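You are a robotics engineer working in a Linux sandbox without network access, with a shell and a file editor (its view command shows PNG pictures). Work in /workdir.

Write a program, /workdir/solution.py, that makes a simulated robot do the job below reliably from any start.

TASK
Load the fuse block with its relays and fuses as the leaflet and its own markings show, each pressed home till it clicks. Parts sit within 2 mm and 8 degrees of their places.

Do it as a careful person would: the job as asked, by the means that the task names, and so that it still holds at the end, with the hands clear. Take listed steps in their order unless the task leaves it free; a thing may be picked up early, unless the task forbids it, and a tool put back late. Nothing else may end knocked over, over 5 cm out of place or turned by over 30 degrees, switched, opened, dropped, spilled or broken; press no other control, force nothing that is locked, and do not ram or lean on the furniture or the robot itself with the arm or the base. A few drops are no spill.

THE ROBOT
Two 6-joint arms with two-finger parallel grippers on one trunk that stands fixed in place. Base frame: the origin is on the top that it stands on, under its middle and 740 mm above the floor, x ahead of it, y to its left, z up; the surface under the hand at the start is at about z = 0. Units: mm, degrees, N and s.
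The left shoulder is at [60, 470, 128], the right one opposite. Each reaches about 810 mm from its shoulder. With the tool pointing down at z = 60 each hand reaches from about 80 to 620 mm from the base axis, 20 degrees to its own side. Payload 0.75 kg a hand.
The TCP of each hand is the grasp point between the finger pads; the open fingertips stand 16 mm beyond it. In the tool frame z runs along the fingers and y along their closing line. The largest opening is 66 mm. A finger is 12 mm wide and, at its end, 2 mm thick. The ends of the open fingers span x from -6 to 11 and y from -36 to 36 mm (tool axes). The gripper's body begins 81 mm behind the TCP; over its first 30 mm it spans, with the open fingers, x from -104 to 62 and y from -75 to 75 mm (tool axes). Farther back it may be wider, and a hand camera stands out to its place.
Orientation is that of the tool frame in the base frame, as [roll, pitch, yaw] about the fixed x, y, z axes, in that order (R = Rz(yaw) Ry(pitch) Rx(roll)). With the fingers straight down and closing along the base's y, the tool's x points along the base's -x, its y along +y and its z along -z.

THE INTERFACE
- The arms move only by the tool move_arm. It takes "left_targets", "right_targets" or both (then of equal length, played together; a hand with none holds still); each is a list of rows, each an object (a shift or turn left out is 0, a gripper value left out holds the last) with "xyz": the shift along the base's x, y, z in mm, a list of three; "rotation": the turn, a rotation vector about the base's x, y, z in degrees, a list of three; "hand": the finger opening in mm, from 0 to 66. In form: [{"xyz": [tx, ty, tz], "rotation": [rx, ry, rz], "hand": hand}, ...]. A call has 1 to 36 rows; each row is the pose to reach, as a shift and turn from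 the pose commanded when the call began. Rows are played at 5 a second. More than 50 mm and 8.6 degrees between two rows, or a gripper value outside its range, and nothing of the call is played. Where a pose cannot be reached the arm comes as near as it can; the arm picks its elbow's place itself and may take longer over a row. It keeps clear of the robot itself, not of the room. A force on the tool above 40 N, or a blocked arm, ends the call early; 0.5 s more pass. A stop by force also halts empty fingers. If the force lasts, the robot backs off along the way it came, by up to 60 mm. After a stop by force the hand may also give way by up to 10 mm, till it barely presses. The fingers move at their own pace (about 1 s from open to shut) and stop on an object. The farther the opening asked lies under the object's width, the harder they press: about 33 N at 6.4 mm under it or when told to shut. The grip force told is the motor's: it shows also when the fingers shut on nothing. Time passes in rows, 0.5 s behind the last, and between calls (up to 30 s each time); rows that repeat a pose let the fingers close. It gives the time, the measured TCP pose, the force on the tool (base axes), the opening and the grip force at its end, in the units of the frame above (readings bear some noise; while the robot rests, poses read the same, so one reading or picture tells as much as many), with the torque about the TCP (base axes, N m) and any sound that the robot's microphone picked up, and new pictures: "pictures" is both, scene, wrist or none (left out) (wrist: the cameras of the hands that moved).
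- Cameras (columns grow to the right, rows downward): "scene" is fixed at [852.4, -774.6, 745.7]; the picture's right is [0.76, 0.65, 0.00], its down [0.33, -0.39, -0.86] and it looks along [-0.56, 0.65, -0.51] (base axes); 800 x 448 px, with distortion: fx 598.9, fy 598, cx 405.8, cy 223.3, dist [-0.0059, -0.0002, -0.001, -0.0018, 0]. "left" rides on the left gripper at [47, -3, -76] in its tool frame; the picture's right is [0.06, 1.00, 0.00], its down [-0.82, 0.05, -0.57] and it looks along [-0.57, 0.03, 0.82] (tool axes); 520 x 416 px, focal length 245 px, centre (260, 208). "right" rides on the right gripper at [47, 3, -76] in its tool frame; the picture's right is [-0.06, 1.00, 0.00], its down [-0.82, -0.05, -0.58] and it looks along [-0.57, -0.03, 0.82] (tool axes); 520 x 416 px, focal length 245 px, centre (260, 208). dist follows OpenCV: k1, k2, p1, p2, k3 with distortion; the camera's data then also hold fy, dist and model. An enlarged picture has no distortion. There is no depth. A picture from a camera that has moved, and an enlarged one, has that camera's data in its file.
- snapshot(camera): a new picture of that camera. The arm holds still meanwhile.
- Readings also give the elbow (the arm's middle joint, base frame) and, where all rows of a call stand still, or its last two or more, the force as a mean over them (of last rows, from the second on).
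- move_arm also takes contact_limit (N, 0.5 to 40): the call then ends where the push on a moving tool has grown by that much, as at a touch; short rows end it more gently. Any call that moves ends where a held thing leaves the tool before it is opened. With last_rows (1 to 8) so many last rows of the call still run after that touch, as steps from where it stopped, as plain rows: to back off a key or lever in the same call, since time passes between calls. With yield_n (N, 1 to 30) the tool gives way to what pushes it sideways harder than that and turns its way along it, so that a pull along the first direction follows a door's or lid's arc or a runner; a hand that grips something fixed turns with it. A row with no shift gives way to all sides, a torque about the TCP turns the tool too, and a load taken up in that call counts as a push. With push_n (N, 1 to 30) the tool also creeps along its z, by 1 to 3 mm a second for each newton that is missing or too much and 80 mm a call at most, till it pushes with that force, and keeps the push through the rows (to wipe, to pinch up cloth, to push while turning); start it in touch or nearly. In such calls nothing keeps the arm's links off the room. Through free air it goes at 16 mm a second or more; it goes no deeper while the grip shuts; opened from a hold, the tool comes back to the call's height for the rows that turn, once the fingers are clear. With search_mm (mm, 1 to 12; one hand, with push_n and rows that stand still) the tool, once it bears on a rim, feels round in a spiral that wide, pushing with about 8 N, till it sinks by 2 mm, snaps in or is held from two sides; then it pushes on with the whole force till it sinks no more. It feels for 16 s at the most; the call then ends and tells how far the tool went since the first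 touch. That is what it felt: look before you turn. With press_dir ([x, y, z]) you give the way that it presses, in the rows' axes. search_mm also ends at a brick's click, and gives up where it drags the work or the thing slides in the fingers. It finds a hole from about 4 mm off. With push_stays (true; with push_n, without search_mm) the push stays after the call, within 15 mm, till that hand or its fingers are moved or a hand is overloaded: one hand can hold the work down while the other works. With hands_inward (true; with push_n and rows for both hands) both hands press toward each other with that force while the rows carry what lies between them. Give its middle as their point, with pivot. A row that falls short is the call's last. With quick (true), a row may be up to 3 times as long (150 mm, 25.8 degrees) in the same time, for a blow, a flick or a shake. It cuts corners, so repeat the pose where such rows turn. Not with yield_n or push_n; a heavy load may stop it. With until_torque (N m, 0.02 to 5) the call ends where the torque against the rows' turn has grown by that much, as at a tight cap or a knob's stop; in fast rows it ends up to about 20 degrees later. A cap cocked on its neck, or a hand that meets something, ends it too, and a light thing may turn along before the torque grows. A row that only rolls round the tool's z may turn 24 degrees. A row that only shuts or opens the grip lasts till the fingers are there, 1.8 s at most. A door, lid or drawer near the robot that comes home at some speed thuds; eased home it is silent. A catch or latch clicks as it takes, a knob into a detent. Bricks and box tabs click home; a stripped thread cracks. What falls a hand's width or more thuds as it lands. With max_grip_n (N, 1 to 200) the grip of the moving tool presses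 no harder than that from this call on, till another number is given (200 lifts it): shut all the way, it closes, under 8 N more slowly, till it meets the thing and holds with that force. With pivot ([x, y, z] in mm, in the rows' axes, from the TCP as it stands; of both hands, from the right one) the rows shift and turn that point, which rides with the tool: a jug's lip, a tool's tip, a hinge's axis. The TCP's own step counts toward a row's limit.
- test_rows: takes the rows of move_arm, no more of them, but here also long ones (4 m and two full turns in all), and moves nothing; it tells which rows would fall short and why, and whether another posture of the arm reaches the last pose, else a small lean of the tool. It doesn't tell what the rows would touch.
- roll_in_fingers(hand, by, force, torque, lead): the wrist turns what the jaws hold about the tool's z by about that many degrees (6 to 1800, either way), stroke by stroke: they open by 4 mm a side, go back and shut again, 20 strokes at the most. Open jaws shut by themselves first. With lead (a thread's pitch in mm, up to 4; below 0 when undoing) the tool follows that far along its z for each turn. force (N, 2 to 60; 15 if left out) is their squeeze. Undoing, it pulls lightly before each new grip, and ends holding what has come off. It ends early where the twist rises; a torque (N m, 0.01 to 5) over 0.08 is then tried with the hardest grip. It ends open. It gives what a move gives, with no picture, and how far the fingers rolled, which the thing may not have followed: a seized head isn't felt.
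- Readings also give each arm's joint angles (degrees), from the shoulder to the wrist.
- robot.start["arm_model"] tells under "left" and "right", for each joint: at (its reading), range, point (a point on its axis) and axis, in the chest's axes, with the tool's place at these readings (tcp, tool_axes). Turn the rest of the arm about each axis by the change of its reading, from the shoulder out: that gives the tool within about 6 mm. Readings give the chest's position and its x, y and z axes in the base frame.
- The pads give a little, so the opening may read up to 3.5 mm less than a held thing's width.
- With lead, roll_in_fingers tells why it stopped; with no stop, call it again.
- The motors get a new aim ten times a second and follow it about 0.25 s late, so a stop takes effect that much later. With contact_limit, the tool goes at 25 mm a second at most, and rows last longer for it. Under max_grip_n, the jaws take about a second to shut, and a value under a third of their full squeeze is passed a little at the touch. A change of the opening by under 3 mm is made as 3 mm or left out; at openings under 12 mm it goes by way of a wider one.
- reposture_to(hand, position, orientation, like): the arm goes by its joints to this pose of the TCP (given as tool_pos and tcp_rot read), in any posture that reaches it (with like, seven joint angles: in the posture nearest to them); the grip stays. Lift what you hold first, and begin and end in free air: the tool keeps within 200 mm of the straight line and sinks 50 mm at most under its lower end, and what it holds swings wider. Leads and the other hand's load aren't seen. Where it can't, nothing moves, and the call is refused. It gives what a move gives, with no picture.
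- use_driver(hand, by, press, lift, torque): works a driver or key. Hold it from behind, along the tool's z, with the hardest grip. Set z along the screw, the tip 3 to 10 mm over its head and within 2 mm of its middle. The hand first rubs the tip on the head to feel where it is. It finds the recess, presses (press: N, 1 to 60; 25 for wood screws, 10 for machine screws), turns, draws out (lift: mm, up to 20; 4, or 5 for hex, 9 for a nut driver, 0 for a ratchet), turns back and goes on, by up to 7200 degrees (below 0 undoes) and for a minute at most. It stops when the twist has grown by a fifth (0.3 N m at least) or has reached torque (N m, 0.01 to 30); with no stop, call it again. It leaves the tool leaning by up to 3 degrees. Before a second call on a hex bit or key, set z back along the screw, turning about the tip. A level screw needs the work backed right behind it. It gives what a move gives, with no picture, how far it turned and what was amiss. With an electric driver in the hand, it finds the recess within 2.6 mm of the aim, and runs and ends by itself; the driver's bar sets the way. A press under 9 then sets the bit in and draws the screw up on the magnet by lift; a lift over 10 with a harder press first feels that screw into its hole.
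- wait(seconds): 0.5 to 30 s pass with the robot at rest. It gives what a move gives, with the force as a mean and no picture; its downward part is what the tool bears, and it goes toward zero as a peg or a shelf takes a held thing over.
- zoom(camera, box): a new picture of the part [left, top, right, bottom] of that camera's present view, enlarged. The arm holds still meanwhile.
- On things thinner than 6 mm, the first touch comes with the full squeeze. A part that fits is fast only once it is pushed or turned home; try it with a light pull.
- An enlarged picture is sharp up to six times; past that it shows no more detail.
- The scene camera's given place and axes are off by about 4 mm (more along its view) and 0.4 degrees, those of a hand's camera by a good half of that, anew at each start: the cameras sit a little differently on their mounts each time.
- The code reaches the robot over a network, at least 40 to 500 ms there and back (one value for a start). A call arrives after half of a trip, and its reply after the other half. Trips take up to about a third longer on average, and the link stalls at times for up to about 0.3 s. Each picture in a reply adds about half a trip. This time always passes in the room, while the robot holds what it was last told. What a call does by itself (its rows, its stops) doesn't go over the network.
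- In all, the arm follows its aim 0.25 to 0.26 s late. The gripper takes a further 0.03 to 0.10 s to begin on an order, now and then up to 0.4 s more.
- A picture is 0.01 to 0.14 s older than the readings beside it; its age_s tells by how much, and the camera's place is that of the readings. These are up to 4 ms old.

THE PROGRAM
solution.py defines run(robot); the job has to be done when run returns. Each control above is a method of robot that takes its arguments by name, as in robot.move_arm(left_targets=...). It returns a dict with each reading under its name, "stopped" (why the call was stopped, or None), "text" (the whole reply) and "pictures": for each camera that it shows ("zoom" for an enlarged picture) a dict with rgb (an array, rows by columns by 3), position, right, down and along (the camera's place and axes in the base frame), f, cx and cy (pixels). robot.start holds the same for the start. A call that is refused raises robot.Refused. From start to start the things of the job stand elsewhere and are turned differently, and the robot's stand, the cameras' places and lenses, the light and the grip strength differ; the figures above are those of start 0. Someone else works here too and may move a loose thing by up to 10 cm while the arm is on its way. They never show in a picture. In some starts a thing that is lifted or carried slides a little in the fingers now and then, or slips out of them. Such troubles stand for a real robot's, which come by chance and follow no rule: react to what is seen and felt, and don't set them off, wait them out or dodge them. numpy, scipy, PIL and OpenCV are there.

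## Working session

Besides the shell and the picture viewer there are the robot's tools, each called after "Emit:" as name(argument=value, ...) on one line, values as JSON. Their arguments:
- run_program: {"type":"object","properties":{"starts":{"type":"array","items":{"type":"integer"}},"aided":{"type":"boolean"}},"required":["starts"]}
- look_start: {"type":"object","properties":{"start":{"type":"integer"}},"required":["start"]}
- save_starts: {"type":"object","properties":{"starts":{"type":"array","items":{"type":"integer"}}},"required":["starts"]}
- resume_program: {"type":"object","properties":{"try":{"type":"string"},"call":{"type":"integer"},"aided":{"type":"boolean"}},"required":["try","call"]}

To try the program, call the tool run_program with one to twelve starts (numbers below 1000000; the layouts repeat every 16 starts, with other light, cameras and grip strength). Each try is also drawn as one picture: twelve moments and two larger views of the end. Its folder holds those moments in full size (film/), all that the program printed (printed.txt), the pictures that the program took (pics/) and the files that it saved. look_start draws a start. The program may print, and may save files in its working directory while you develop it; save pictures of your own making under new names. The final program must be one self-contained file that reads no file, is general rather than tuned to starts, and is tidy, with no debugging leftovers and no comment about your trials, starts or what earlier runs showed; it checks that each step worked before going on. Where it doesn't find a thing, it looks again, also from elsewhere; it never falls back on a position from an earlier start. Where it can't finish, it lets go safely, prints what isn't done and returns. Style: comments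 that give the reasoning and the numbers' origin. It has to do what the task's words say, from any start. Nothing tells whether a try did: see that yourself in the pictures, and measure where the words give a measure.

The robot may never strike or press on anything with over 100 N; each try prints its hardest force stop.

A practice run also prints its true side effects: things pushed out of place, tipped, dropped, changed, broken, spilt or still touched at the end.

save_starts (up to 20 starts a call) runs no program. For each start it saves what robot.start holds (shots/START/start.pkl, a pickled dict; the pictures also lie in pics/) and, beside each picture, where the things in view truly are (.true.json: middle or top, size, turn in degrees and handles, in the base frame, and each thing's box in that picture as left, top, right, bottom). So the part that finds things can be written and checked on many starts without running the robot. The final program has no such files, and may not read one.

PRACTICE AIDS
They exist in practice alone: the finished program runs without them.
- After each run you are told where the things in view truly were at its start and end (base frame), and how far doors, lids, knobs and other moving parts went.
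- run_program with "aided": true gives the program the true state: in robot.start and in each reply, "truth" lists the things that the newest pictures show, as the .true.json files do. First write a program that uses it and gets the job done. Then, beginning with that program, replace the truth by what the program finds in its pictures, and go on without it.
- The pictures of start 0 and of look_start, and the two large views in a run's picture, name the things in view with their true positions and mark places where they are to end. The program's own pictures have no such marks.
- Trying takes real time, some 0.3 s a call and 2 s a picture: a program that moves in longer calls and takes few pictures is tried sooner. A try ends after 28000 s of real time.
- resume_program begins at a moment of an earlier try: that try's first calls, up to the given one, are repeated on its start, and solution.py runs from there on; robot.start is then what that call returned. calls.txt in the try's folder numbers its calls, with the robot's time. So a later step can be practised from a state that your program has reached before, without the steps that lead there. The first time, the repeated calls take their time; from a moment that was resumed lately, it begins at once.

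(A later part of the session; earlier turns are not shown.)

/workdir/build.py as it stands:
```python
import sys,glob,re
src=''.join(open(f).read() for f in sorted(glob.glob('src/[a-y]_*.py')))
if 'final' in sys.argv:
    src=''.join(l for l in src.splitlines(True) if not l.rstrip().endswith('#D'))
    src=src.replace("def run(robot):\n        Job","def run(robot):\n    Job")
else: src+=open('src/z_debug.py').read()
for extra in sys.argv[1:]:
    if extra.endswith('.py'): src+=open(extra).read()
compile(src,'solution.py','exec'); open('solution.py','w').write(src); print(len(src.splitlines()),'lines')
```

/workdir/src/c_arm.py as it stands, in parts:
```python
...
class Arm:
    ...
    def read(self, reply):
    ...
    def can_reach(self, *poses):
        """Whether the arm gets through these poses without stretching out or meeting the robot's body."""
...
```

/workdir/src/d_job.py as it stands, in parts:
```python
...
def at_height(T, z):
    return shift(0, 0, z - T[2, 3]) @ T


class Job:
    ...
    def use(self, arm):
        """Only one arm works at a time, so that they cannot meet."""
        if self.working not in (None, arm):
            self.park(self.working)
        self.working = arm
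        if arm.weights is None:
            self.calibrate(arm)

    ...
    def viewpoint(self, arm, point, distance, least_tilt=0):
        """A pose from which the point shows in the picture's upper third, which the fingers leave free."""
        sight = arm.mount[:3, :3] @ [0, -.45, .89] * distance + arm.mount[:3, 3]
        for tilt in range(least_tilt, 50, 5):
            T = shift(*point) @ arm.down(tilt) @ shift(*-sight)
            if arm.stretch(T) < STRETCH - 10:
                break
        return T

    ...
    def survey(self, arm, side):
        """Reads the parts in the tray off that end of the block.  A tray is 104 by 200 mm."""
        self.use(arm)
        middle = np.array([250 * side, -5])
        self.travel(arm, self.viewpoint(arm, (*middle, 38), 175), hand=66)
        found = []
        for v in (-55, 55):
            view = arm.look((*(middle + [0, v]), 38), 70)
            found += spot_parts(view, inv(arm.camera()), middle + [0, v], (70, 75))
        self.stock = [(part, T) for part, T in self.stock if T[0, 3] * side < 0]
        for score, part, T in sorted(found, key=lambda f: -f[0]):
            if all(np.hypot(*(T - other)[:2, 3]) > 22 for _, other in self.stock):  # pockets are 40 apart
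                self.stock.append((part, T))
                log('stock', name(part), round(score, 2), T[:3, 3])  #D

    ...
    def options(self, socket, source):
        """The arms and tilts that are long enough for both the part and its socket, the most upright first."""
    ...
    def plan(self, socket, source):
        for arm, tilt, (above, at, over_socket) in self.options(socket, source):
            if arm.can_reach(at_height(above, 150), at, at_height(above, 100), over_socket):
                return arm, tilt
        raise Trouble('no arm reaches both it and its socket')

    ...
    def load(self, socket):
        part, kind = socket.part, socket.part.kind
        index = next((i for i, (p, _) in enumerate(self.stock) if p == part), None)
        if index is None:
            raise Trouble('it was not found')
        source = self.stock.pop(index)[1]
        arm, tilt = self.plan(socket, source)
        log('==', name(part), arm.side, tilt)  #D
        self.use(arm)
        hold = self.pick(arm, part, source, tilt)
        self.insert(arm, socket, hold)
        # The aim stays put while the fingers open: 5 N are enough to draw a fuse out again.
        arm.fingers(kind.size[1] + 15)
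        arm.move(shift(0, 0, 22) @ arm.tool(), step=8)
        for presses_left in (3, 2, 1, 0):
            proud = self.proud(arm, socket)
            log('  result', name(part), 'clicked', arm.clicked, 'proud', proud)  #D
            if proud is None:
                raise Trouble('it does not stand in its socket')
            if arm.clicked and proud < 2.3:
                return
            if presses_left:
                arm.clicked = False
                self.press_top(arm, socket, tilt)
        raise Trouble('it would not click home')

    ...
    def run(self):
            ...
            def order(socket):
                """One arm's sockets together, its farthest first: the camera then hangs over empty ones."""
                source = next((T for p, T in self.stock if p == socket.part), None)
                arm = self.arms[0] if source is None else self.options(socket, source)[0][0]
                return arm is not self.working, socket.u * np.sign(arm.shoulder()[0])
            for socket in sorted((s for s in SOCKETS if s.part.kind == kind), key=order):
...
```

```bash
cd /workdir && head -120 runs/015_start0/log.txt | cut -c1-260
```

```text
   6 confirm 45
   8   deck 32 [-11.86  -1.5   -4.41] [-1.36  0.91 -0.71]
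  10   deck 40 [-0.23 -0.11 -0.22] [ 0.09  0.02 -0.04]
  13 stock red maxi fuse 50 0.95 [222.33  35.33  36.1 ]
  13 stock blue cartridge fuse 20 0.94 [222.67 -85.67  37.1 ]
  13 stock red cartridge fuse 50 0.93 [277.   -5.   37.1]
  13 stock blue maxi fuse 60 0.92 [276.67  75.67  36.1 ]
  13 stock green cartridge fuse 40 0.91 [222.67  -5.    37.1 ]
  13 stock yellow cartridge fuse 60 0.9 [277.   -85.67  37.1 ]
  13 stock pink cartridge fuse 30 0.88 [277.   -45.33  37.1 ]
  13 stock orange maxi fuse 40 0.87 [222.33  75.67  36.1 ]
  13 stock pink cartridge fuse 30 0.87 [222.67 -45.33  37.1 ]
  13 stock yellow maxi fuse 20 0.87 [277.    35.33  36.1 ]
  16   deck 20 [-9.17  1.03  2.28] [ 3.72 -0.26  1.64]
  18   deck 24 [-0.24 -0.2   0.39] [ 0.05 -0.21  0.14]
  21 stock black micro relay WIPE 0.98 [-276.67  -30.3    40.2 ]
  21 stock green micro relay FOG 0.98 [-276.67  -80.3    40.2 ]
  21 stock black cube relay FAN 0.95 [-276.67   19.17   40.2 ]
  21 stock brown cube relay START 0.95 [-223.     69.17   40.2 ]
  21 stock blue cube relay MAIN 0.93 [-223.    19.5   40.2]
  21 stock white micro relay HORN 0.91 [-222.67  -30.3    40.2 ]
  22   test every row is in reach
  22 == brown cube relay START right 0
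  25   part 0.96 [-223.96   69.03   40.74] [-0.26 -0.32 -0.24]
  25   grip miss [ 1.47 -0.11 34.57]
  27   part 0.96 [-224.34   69.18   40.59] [-0.39 -0.48 -0.27]
  27   grip miss [ 1.03 -0.27 23.79]
  29   part 0.96 [-224.45   69.24   40.53] [-0.24 -0.48 -0.28]
  29   grip miss [1.   0.25 1.26]
  33   move miss [-0.05 -0.58 -5.83] [ 0.13 -0.23 -0.69 -0.18  0.62 -0.2 ] [0 1 0 1 1 0]
  34   deck 4 [-0.78  0.9  -0.45] [0.12 0.02 0.06]
  35   held 0.95 [ 0.12 -2.26  0.89] [ 0.19 -0.42  0.04] 
  35   hover [-0.65 -1.61 36.6 ] [ 0.51 -0.11 -0.22]
  36   move miss [-0.65  2.62 -5.91] [-0.3  -0.5  -0.21  0.09  0.07 -0.23] [1 1 1 0 0 1]
  37   deck 4 [-0.04 -0.08 -0.08] [-0.   -0.1  -0.02]
  38   held 0.95 [ 0.05 -0.01 -0.1 ] [-0.07 -0.09  0.  ] 
  38   hover [-0.93  2.45 11.92] [-0.13  0.46  0.05]
  40   deck 5 [ 0.03 -0.07  0.07] [-0.02 -0.01  0.1 ]
  41   held 0.96 [-0.09  0.    0.18] [ 0.07  0.19 -0.03] 
  41   hover [0.58 2.7  4.07] [ 0.08 -0.17 -0.04]
  43   deck 4 [-0.14 -0.01  0.08] [ 0.   -0.08 -0.06]
  44   held 0.96 [ 0.06 -0.   -0.12] [-0.02 -0.21  0.01] 
  44   hover [1.96 0.66 1.74] [-0.02 -0.17  0.03]
  46   deck 3 [-0.13 -0.11 -0.04] [-0.   -0.01 -0.06]
  47   held 0.96 [ 0.   -0.   -0.01] [ 0.   -0.   -0.01] 
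  47   hover [ 1.04 -0.9   2.78] [-0.11  0.02 -0.02]
  48   ! stopped in row 1 (right hand): it sank and bears again, or is held from two sides [reset] ['the right tool went since the first touch: [0.1, 1.1, -4.8]'] [-3.62  0.92 -6.7 ] 26.7
  50   deck 4 [ 0.11  0.3  -0.03] [ 0.02 -0.1   0.18]
  51   held 0.96 [-0.29 -0.12  1.82] [ 0.16  0.09 -0.49] 
  51   no click, tips [ 0.09 -0.31 -6.49]
  52   press 12 [-1.53  1.47 16.9 ] [94.93 52.1  73.87]
  53   !  ['heard: snap'] [-4.81  0.4  22.3 ] 26.7
  53   press 22 [-4.81  0.4  22.3 ] [94.56 52.18 71.86]
  56   move miss [ 1.26 -2.44  4.28] [0.21 0.33 0.21 0.09 0.13 0.41] [0 0 0 0 1 0]
  57   deck 6 [-0.12 -0.25 -0.35] [-0.02  0.16 -0.06]
  58   part 0.96 [93.93 49.49 74.37] [ 0.32  1.16 -0.31]
  58   result brown cube relay START clicked True proud 1.07
  59   test every row is in reach
  59 == blue cube relay MAIN right 0
  60   move miss [-0.64 -1.01 -5.12] [ 0.1  -0.11 -0.78  0.01  0.58  0.18] [0 1 0 0 1 0]
  63   part 0.91 [-223.76   19.35   40.77] [-0.01 -0.01 -0.09]
  63   grip miss [ 0.52  0.56 35.95]
  65   part 0.92 [-223.9    19.45   40.51] [ 0.04 -0.36 -0.15]
  65   grip miss [-1.26 -0.47 24.63]
  67   part 0.92 [-223.73   19.41   40.79] [-0.15 -0.52 -0.25]
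  67   grip miss [ 0.43 -0.46 -1.23]
  71   move miss [-0.67 -0.67 -5.23] [ 0.08 -0.4  -0.35  0.01  0.27  0.11] [1 1 0 1 1 1]
  72   deck 4 [ 0.32  0.06 -0.02] [-0.01 -0.01  0.18]
  73   held 0.92 [-0.12 -3.28  1.14] [ 0.15 -0.43 -0.05] 
  73   hover [-0.45 -3.79 37.88] [0.16 0.04 0.17]
  75   deck 3 [ 0.19  0.02 -0.22] [ 0.01 -0.02 -0.07]
  76   held 0.92 [-0.03  0.01  0.05] [-0.02  0.04  0.02] 
  76   hover [-0.86 -0.03 14.73] [ 0.13  0.59 -0.15]
  78   deck 4 [ 0.21 -0.02 -0.11] [ 0.    0.16 -0.05]
  79   held 0.92 [ 0.01 -0.    0.  ] [ 0.04 -0.01 -0.04] 
  79   hover [0.2  0.2  2.97] [-0.08  0.33  0.11]
  80   ! stopped in row 1 (right hand): it sank and bears again, or is held from two sides [reset] ['the right tool went since the first touch: [-0.1, -0.2, -6.9]', 'heard: snap'] [ 2.8  -0.04  5.6 ] 26.7
  83   move miss [1.62 0.47 5.16] [-0.11  0.38  0.36  0.1  -0.11  0.3 ] [1 0 0 0 1 0]
  84   deck 4 [-0.35 -0.    0.41] [-0.01 -0.02 -0.02]
  85   part 0.92 [31.47 50.   72.75] [ 0.24 -0.39  0.2 ]
  85   result blue cube relay MAIN clicked True proud -0.55
  86   test every row is in reach
  86 == black cube relay FAN right 0
  90   part 0.93 [-277.01   19.98   40.71] [0.65 0.15 0.07]
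  90   grip miss [ 0.79 -2.59 35.5 ]
  92   part 0.93 [-277.09   20.32   40.45] [ 0.62 -0.06  0.01]
  92   grip miss [ 0.23 -0.5  24.28]
  94   part 0.93 [-277.15   20.31   40.66] [ 0.55 -0.17 -0.01]
  94   grip miss [0.89 0.57 0.11]
  99   deck 2 [ 0.23  0.1  -0.32] [ 0.02 -0.01 -0.  ]
 100   held 0.93 [ 0.37 -1.94  0.61] [ 0.24 -0.07  0.06] 
 100   hover [ 1.6  -0.7  42.42] [ 0.45  0.24 -0.08]
 102   no deck 1
 103   held 0.93 [ 0.05 -0.01 -0.06] [ 0.04 -0.07 -0.03] 
 103   hover [-0.39  0.15 18.02] [ 0.15  0.11 -0.38]
 105   deck 2 [ 0.4   0.13 -0.41] [ 0.03  0.01 -0.04]
 106   held 0.93 [ 0.02 -0.   -0.05] [ 0.04 -0.05 -0.03] 
 106   hover [ 0.51 -0.37  1.9 ] [-0.19 -0.14  0.06]
 107   !  ['the right tool went since the first touch: [0.0, 0.8, -3.4]'] [ 2.   -4.46  3.  ] 26.7
 109   deck 3 [ 0.03 -0.1   0.11] [-0.01  0.04 -0.07]
 110   held 0.93 [-0.09 -0.03  0.44] [-0.05  1.2   0.05] 
 110   no click, tips [ 0.2   0.17 -6.52]
 111   press 12 [-5.72  1.08 15.4 ] [-91.14  52.88  74.29]
 112   !  ['heard: snap'] [ 0.61 -0.59 18.4 ] 26.7
 112   press 22 [ 0.61 -0.59 18.4 ] [-91.52  52.61  70.76]
 116   deck 4 [0.11 0.19 0.28] [ 0.02  0.1  -0.04]
 117   part 0.93 [-91.8   50.06  72.66] [ 0.86  1.1  -0.25]
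 117   result black cube relay FAN clicked True proud -0.64
 117 TROUBLE it was not found
 121   test every row is in reach
 121 == black micro relay WIPE right 0
 124   part 0.96 [-276.99  -29.7    41.61] [-0.52 -0.14 -0.12]
 124   grip miss [ 0.14 -1.2  34.99]
 126   part 0.96 [-276.9   -30.04   41.38] [-0.66 -0.45 -0.08]
 126   grip miss [ 0.49 -0.7  24.1 ]
 128   part 0.96 [-276.71  -29.62   41.56] [-0.53 -0.36 -0.12]
 128   grip miss [ 0.89 -0.98  1.14]
 132   move miss [-0.71 -0.32 -7.01] [ 0.03 -0.64 -0.35  0.05  0.3   0.39] [1 1 0 1 1 1]
 133   deck 17 [ 0.25 -0.15 -0.37] [0.1  0.08 0.04]
 134   held 0.96 [-0.34 -3.46  0.8 ] [-0.37 -0.86 -0.06] 
```

```bash
cd /workdir && grep -n -E "test|TROUBLE|==|result|!|miss \[.*\] \[|refused|SLID|no click|no deck" runs/015_start5/log.txt | cut -c1-330 | head -120
```

```text
14:  16   no deck 9
24:  24   test every row is in reach
25:  24 == grey cube relay PUMP left 42
44:  47   !  ['the left tool went since the first touch: [1.8, 0.6, -0.4]'] [ 5.14  7.65 10.8 ] 27.0
47:  50   no click, tips [3.61 2.46 1.08]
57:  60   ! stopped in row 1 (left hand): it sank and bears again, or is held from two sides [reset] ['the left tool went since the first touch: [0.5, 0.0, -4.4]'] [ 2.22 -0.04 -1.5 ] 27.0
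60:  63   no click, tips [-0.01 -0.07 -6.76]
62:  65   !  ['heard: snap'] [-3.44 -2.42 17.8 ] 27.0
66:  70   result grey cube relay PUMP clicked True proud 0.14
67:  71   test every row is in reach
68:  71 == black cube relay FAN left 26
78:  86   move miss [-0.32 -0.21 -5.96] [ 0.06 -0.24 -0.65 -0.24  0.51  0.31] [0 1 1 1 0 0]
88:  95   ! stopped in row 1 (left hand): it sank and bears again, or is held from two sides [reset] ['the left tool went since the first touch: [0.3, -0.1, -3.4]'] [-0.34 -2.25 -5.2 ] 27.0
91:  98   no click, tips [ 0.91  0.14 -6.15]
93: 100   !  ['heard: snap'] [-4.74 -3.38 22.  ] 27.0
97: 105   result black cube relay FAN clicked True proud -0.22
98: 106   test right hand would fall short: row 1, 2, 3, 4 (row 1: the arm would meet the other arm; short by 144.0 mm and 7.0 degrees; another posture of the arm reaches the last pose)
99: 107   test right hand would fall short: row 1, 2, 3, 4 (row 1: the arm would meet the other arm; short by 139.0 mm and 8.0 degrees; another posture of the arm reaches the last pose)
100: 108   test right hand would fall short: row 1, 2, 3, 4 (row 1: the arm would meet the other arm; short by 134.0 mm and 7.0 degrees; another posture of the arm reaches the last pose)
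101: 109   test right hand would fall short: row 1, 2, 3, 4 (row 1: the arm would meet the other arm; short by 130.0 mm and 8.0 degrees; another posture of the arm reaches the last pose)
102: 110   test right hand would fall short: row 1, 2, 3, 4 (row 1: the arm would meet the other arm; short by 127.0 mm and 8.0 degrees; another posture of the arm reaches the last pose)
103: 111   test right hand would fall short: row 1, 2, 3, 4 (row 1: the arm would meet the other arm; short by 123.0 mm and 9.0 degrees; another posture of the arm reaches the last pose)
104: 112   test right hand would fall short: row 1, 2, 3, 4 (row 1: the arm would meet the other arm; short by 118.0 mm and 9.0 degrees; another posture of the arm reaches the last pose)
105: 113   test right hand would fall short: row 1, 2, 3, 4 (row 1: the arm would meet the other arm; short by 114.0 mm and 9.0 degrees; another posture of the arm reaches the last pose)
106: 114   test right hand would fall short: row 1, 2, 3, 4 (row 1: the arm would meet the other arm; short by 108.0 mm and 9.0 degrees; another posture of the arm reaches the last pose)
107: 115   test right hand would fall short: row 1, 2, 3, 4 (row 1: the arm would meet the other arm; short by 105.0 mm and 9.0 degrees; another posture of the arm reaches the last pose)
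108: 116   test right hand would fall short: row 1, 2, 3, 4 (row 1: the arm would meet the other arm; short by 107.0 mm and 10.0 degrees; another posture of the arm reaches the last pose)
109: 117   test right hand would fall short: row 1, 2, 3, 4 (row 1: the arm would meet the other arm; short by 107.0 mm and 10.0 degrees; another posture of the arm reaches the last pose)
110: 118   test right hand would fall short: row 1, 2, 3, 4 (row 1: the arm would meet the other arm; short by 107.0 mm and 10.0 degrees; another posture of the arm reaches the last pose)
111: 119   test right hand would fall short: row 1, 2, 3, 4 (row 1: the arm would meet the other arm; short by 107.0 mm and 12.0 degrees; another posture of the arm reaches the last pose)
112: 120   test right hand would fall short: row 1, 2, 3, 4 (row 1: the arm would meet the other arm; short by 107.0 mm and 12.0 degrees; another posture of the arm reaches the last pose)
113: 120 TROUBLE no arm reaches both it and its socket
114: 123   move miss [-1.04 -0.69 -8.38] [-0.02 -0.14 -1.17  0.08  0.61  0.27] [0 1 0 0 1 1]
115: 124   test right hand would fall short: row 1, 2, 3, 4 (row 1: the arm would meet the other arm; short by 166.0 mm and 11.0 degrees; another posture of the arm reaches the last pose)
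116: 125   test right hand would fall short: row 1, 2, 3, 4 (row 1: the arm would meet the other arm; short by 163.0 mm and 11.0 degrees; another posture of the arm reaches the last pose)
117: 126   test right hand would fall short: row 1, 2, 3, 4 (row 1: the arm would meet the other arm; short by 158.0 mm and 11.0 degrees; another posture of the arm reaches the last pose)
118: 127   test right hand would fall short: row 1, 2, 3, 4 (row 1: the arm would meet the other arm; short by 154.0 mm and 12.0 degrees; another posture of the arm reaches the last pose)
119: 128   test right hand would fall short: row 1, 2, 3, 4 (row 1: the arm would meet the other arm; short by 149.0 mm and 13.0 degrees; another posture of the arm reaches the last pose)
120: 129   test right hand would fall short: row 1, 2, 3, 4 (row 1: the arm would meet the other arm; short by 144.0 mm and 12.0 degrees; another posture of the arm reaches the last pose)
121: 130   test right hand would fall short: row 1, 2, 3, 4 (row 1: the arm would meet the other arm; short by 139.0 mm and 13.0 degrees; another posture of the arm reaches the last pose)
122: 131   test right hand would fall short: row 1, 2, 3, 4 (row 1: the arm would meet the other arm; short by 135.0 mm and 13.0 degrees; another posture of the arm reaches the last pose)
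123: 132   test right hand would fall short: row 1, 2, 3, 4 (row 1: the arm would meet the other arm; short by 131.0 mm and 13.0 degrees; another posture of the arm reaches the last pose)
124: 133   test right hand would fall short: row 1, 2, 3, 4 (row 1: the arm would meet the other arm; short by 131.0 mm and 14.0 degrees; another posture of the arm reaches the last pose)
125: 134   test right hand would fall short: row 1, 2, 3, 4 (row 1: the arm would meet the other arm; short by 129.0 mm and 14.0 degrees; another posture of the arm reaches the last pose)
126: 134 TROUBLE no arm reaches both it and its socket
127: 137   move miss [-1.11 -0.54 -5.04] [ 0.06  0.17 -1.22 -0.16  0.65  0.12] [0 1 0 0 1 1]
128: 138   test every row is in reach
129: 138 == green micro relay FOG left 26
148: 161   ! stopped in row 1 (left hand): it sank and bears again, or is held from two sides [reset] ['the left tool went since the first touch: [0.0, 1.2, -7.4]', 'heard: snap'] [0.7  1.79 6.5 ] 14.4
151: 166   result green micro relay FOG clicked True proud 0.09
152: 167   test every row is in reach
153: 167 == white micro relay HORN left 14
175: 194   ! stopped in row 1 (left hand): it sank and bears again, or is held from two sides [reset] ['the left tool went since the first touch: [0.6, 0.0, -4.1]'] [-1.05 -0.53  0.1 ] 14.4
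178: 197   no click, tips [ 1.04  0.3  -6.65]
180: 199   !  ['heard: snap'] [-4.67 -3.07 23.2 ] 14.4
184: 204   result white micro relay HORN clicked True proud -0.71
185: 205   test right hand would fall short: row 1, 2, 3, 4 (row 1: the arm would meet the other arm; short by 246.0 mm and 15.0 degrees; another posture of the arm reaches the last pose)
186: 206   test every row is in reach
187: 206 == black micro relay WIPE left 40
188: 208   move miss [-1.28 -2.66 -4.49] [-0.08 -0.2  -0.48  0.2   0.03  0.32] [0 0 1 1 1 0]
195: 218   move miss [-0.14  0.21 -6.64] [ 0.06 -0.84  0.55 -0.05 -0.48 -0.13] [1 1 0 0 1 1]
211: 233   ! stopped in row 1 (left hand): it sank and bears again, or is held from two sides [reset] ['the left tool went since the first touch: [0.0, -0.2, -7.9]', 'heard: snap'] [0.61 1.68 3.3 ] 14.4
214: 238   result black micro relay WIPE clicked True proud 0.15
215: 239   test right hand would fall short: row 4 (row 4: the arm would meet the other arm; short by 9.0 mm and 0.0 degrees; another posture of the arm reaches the last pose)
216: 240   test every row is in reach
217: 240 == red maxi fuse 50 right 2
238: 266   ! stopped in row 1 (right hand): it sank and bears again, or is held from two sides [reset] ['the right tool went since the first touch: [-0.6, -1.2, -10.2]', 'heard: snap'] [-1.61  0.82  7.3 ] 8.0
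241: 271   result red maxi fuse 50 clicked True proud -0.1
242: 272   test every row is in reach
243: 272 == blue maxi fuse 60 right 0
259: 293   !  ['the right tool went since the first touch: [-0.1, 0.1, -3.6]'] [ 7.27 -5.29 13.6 ] 8.0
262: 296   no click, tips [-0.82 -0.04 -6.36]
264: 298   !  ['heard: snap'] [-0.7   0.82 21.  ] 8.0
268: 303   result blue maxi fuse 60 clicked True proud 0.36
269: 304   test every row is in reach
270: 304 == orange maxi fuse 40 right 0
289: 328   ! stopped in row 1 (right hand): it sank and bears again, or is held from two sides [reset] ['the right tool went since the first touch: [0.1, -0.2, -5.7]', 'heard: snap'] [-1.48  0.63  6.9 ] 8.0
292: 333   result orange maxi fuse 40 clicked True proud -0.15
293: 334   test every row is in reach
294: 334 == yellow maxi fuse 20 right 0
310: 355   ! stopped in row 1 (right hand): it sank and bears again, or is held from two sides [reset] ['the right tool went since the first touch: [0.1, -0.3, -7.4]', 'heard: snap'] [-0.92  0.09  8.6 ] 8.0
313: 360   result yellow maxi fuse 20 clicked True proud -0.04
314: 361   test every row is in reach
315: 361 == pink cartridge fuse 30 right 0
322: 373   move miss [-1.13  0.22 -5.29] [ 0.05 -1.19  0.93 -0.18 -0.77  0.32] [1 1 0 1 1 1]
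332: 382   ! stopped in row 1 (right hand): it sank and bears again, or is held from two sides [reset] ['the right tool went since the first touch: [0.0, 0.1, -6.3]', 'heard: snap'] [-0.29 -0.13  6.1 ] 11.0
335: 387   result pink cartridge fuse 30 clicked True proud -0.38
336: 388   test every row is in reach
337: 388 == green cartridge fuse 40 right 0
344: 400   move miss [ 1.04  1.21 -4.87] [ 0.21 -0.55 -0.09 -0.04  0.01  0.56] [1 1 0 1 1 1]
354: 409   ! stopped in row 1 (right hand): it sank and bears again, or is held from two sides [reset] ['the right tool went since the first touch: [0.0, 0.2, -5.9]', 'heard: snap'] [-0.44 -0.55  5.8 ] 11.0
357: 414   result green cartridge fuse 40 clicked True proud -0.13
358: 415   test every row is in reach
359: 415 == blue cartridge fuse 20 right 0
378: 439   ! stopped in row 1 (right hand): it sank and bears again, or is held from two sides [reset] ['the right tool went since the first touch: [-0.1, 0.0, -5.6]', 'heard: snap'] [0.15 0.42 5.9 ] 11.0
381: 444   result blue cartridge fuse 20 clicked True proud 0.05
382: 445   test every row is in reach
383: 445 == red cartridge fuse 50 right 0
399: 466   ! stopped in row 1 (right hand): it sank and bears again, or is held from two sides [reset] ['the right tool went since the first touch: [-0.1, 0.0, -6.0]', 'heard: snap'] [ 0.33 -0.26  5.7 ] 11.0
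402: 471   result red cartridge fuse 50 clicked True proud 0.43
403: 472   test every row is in reach
404: 472 == yellow cartridge fuse 60 right -5
420: 493   ! stopped in row 1 (right hand): it sank and bears again, or is held from two sides [reset] ['the right tool went since the first touch: [0.0, 0.3, -5.9]', 'heard: snap'] [0.78 0.19 6.2 ] 11.0
423: 498   result yellow cartridge fuse 60 clicked True proud -0.24
424: 499   test every row is in reach
425: 499 == pink cartridge fuse 30 right 0
433: 513   held 0.91 [0.01 2.79 2.52] [-0.02 -1.45 -0.18] SLID
441: 520   !  ['the right tool went since the first touch: [0.0, 0.2, -2.6]'] [ 8.5  -4.64 11.  ] 11.0
444: 523   no click, tips [ 0.02  0.13 -3.94]
446: 525   !  ['heard: snap'] [ 1.54 -1.93 22.3 ] 11.0
450: 530   result pink cartridge fuse 30 clicked True proud -0.38
```

```bash
cd /workdir && ls runs/015_start0/pics | head -20; python - <<'E'
import cv2,glob,numpy as np
fs=sorted(glob.glob('runs/015_start0/pics/*.png'))
fs=[f for f in fs if any(f.split('/')[-1].startswith(x) for x in ('012','013','020','021'))]
print(fs)
ims=[cv2.imread(f) for f in fs]
print([i.shape for i in ims])
ims=[cv2.resize(i,(640,512)) for i in ims]
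while len(ims)<4: ims.append(ims[0]*0)
cv2.imwrite('tmp/a.png',np.vstack([np.hstack(ims[:2]),np.hstack(ims[2:4])]))
E
```

```text
000_left.json
000_left.png
000_right.json
000_right.png
000_scene.json
000_scene.png
006_zoom.json
006_zoom.png
007_zoom.json
007_zoom.png
010_left.json
010_left.png
012_left.json
012_left.png
015_zoom.json
015_zoom.png
016_zoom.json
016_zoom.png
020_right.json
020_right.png
['runs/015_start0/pics/012_left.png', 'runs/015_start0/pics/020_right.png']
[(416, 520, 3), (416, 520, 3)]
```

```bash
cd /workdir && ls runs/015_start0/pics | grep png | head -14; python - <<'E'
import cv2,glob,numpy as np
fs=sorted(glob.glob('runs/015_start0/pics/*_zoom.png'))[2:6]
print(fs)
ims=[cv2.imread(f) for f in fs]
print([i.shape for i in ims])
ims=[cv2.resize(i,(640,512)) for i in ims]
while len(ims)<4: ims.append(ims[0]*0)
cv2.imwrite('tmp/a.png',np.vstack([np.hstack(ims[:2]),np.hstack(ims[2:4])]))
E
```

```text
000_left.png
000_right.png
000_scene.png
006_zoom.png
007_zoom.png
010_left.png
012_left.png
015_zoom.png
016_zoom.png
020_right.png
023_right.png
025_zoom.png
026_zoom.png
031_zoom.png
['runs/015_start0/pics/015_zoom.png', 'runs/015_start0/pics/016_zoom.png', 'runs/015_start0/pics/025_zoom.png', 'runs/015_start0/pics/026_zoom.png']
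[(416, 520, 3), (416, 520, 3), (416, 520, 3), (416, 520, 3)]
```

View /workdir/tmp/a.png

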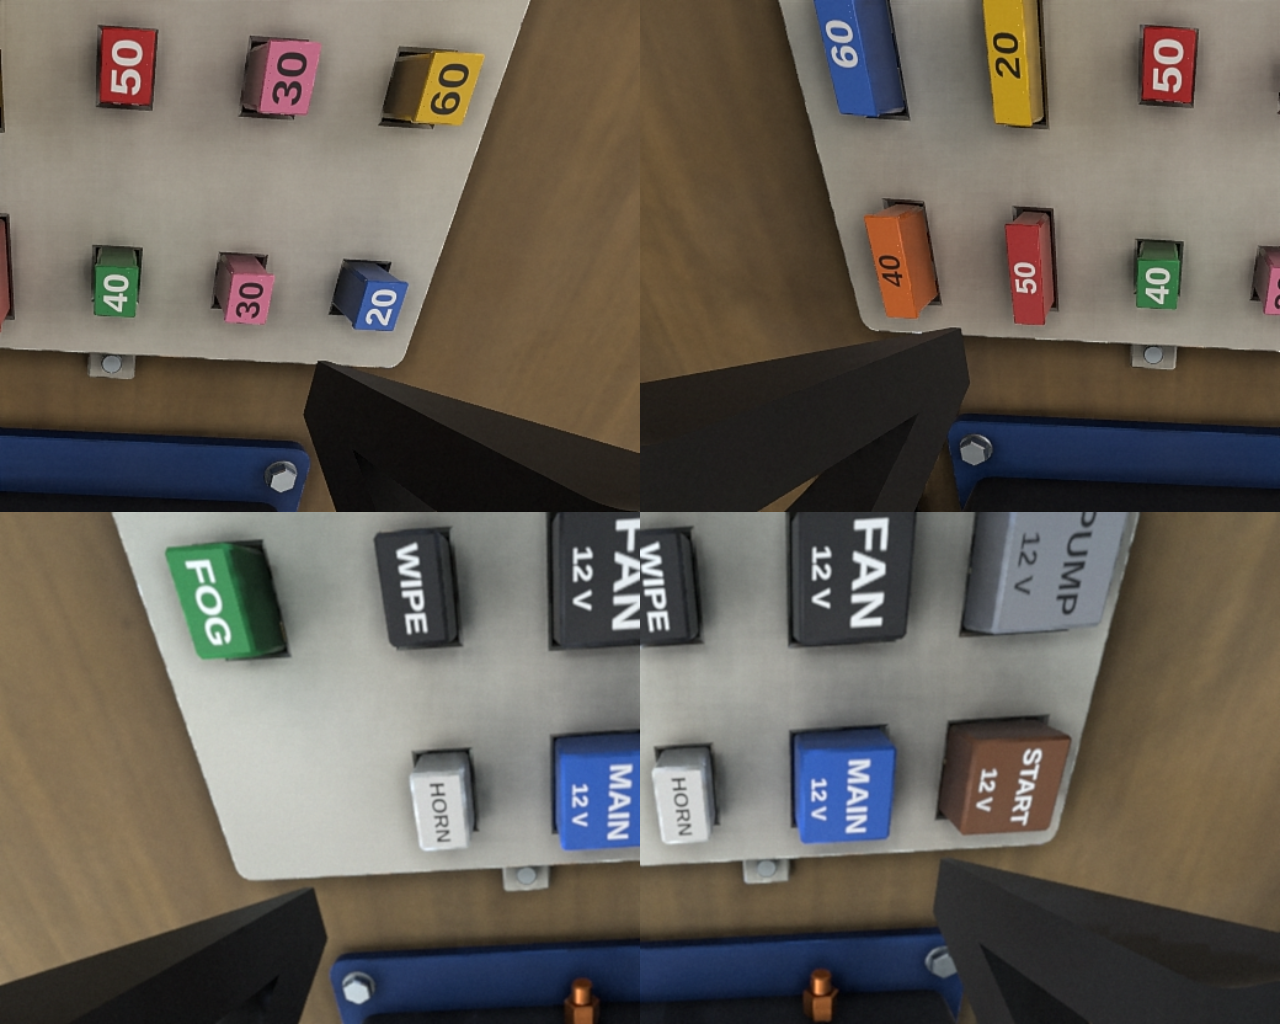

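```bash
cd /workdir && python - <<'E'
import re
p='src/d_job.py'; s=open(p).read()
s=s.replace("[0, -.45, .89] * distance","[0, -.41, .91] * distance")
s=s.replace("self.viewpoint(arm, (*middle, 38), 175)","self.viewpoint(arm, (*middle, 38), 190)")
s=s.replace("""            if arm.can_reach(at_height(above, 150), at""","""            self.use(arm)
            if arm.can_reach(at_height(above, 150), at""")
s=s.replace("""        self.use(arm)
        hold = self.pick""","""        hold = self.pick""")
s=s.replace("""                arm = self.arms[0] if source is None else self.options(socket, source)[0][0]
""","""                options = [] if source is None else self.options(socket, source)
                arm = options[0][0] if options else self.working
""")
open(p,'w').write(s)
E
python build.py; grep -c SLID runs/015*/log.txt; grep -h SLID runs/015*/log.txt
```

```text
994 lines
runs/015_start0/log.txt:0
runs/015_start5/log.txt:1
 513   held 0.91 [0.01 2.79 2.52] [-0.02 -1.45 -0.18] SLID
```

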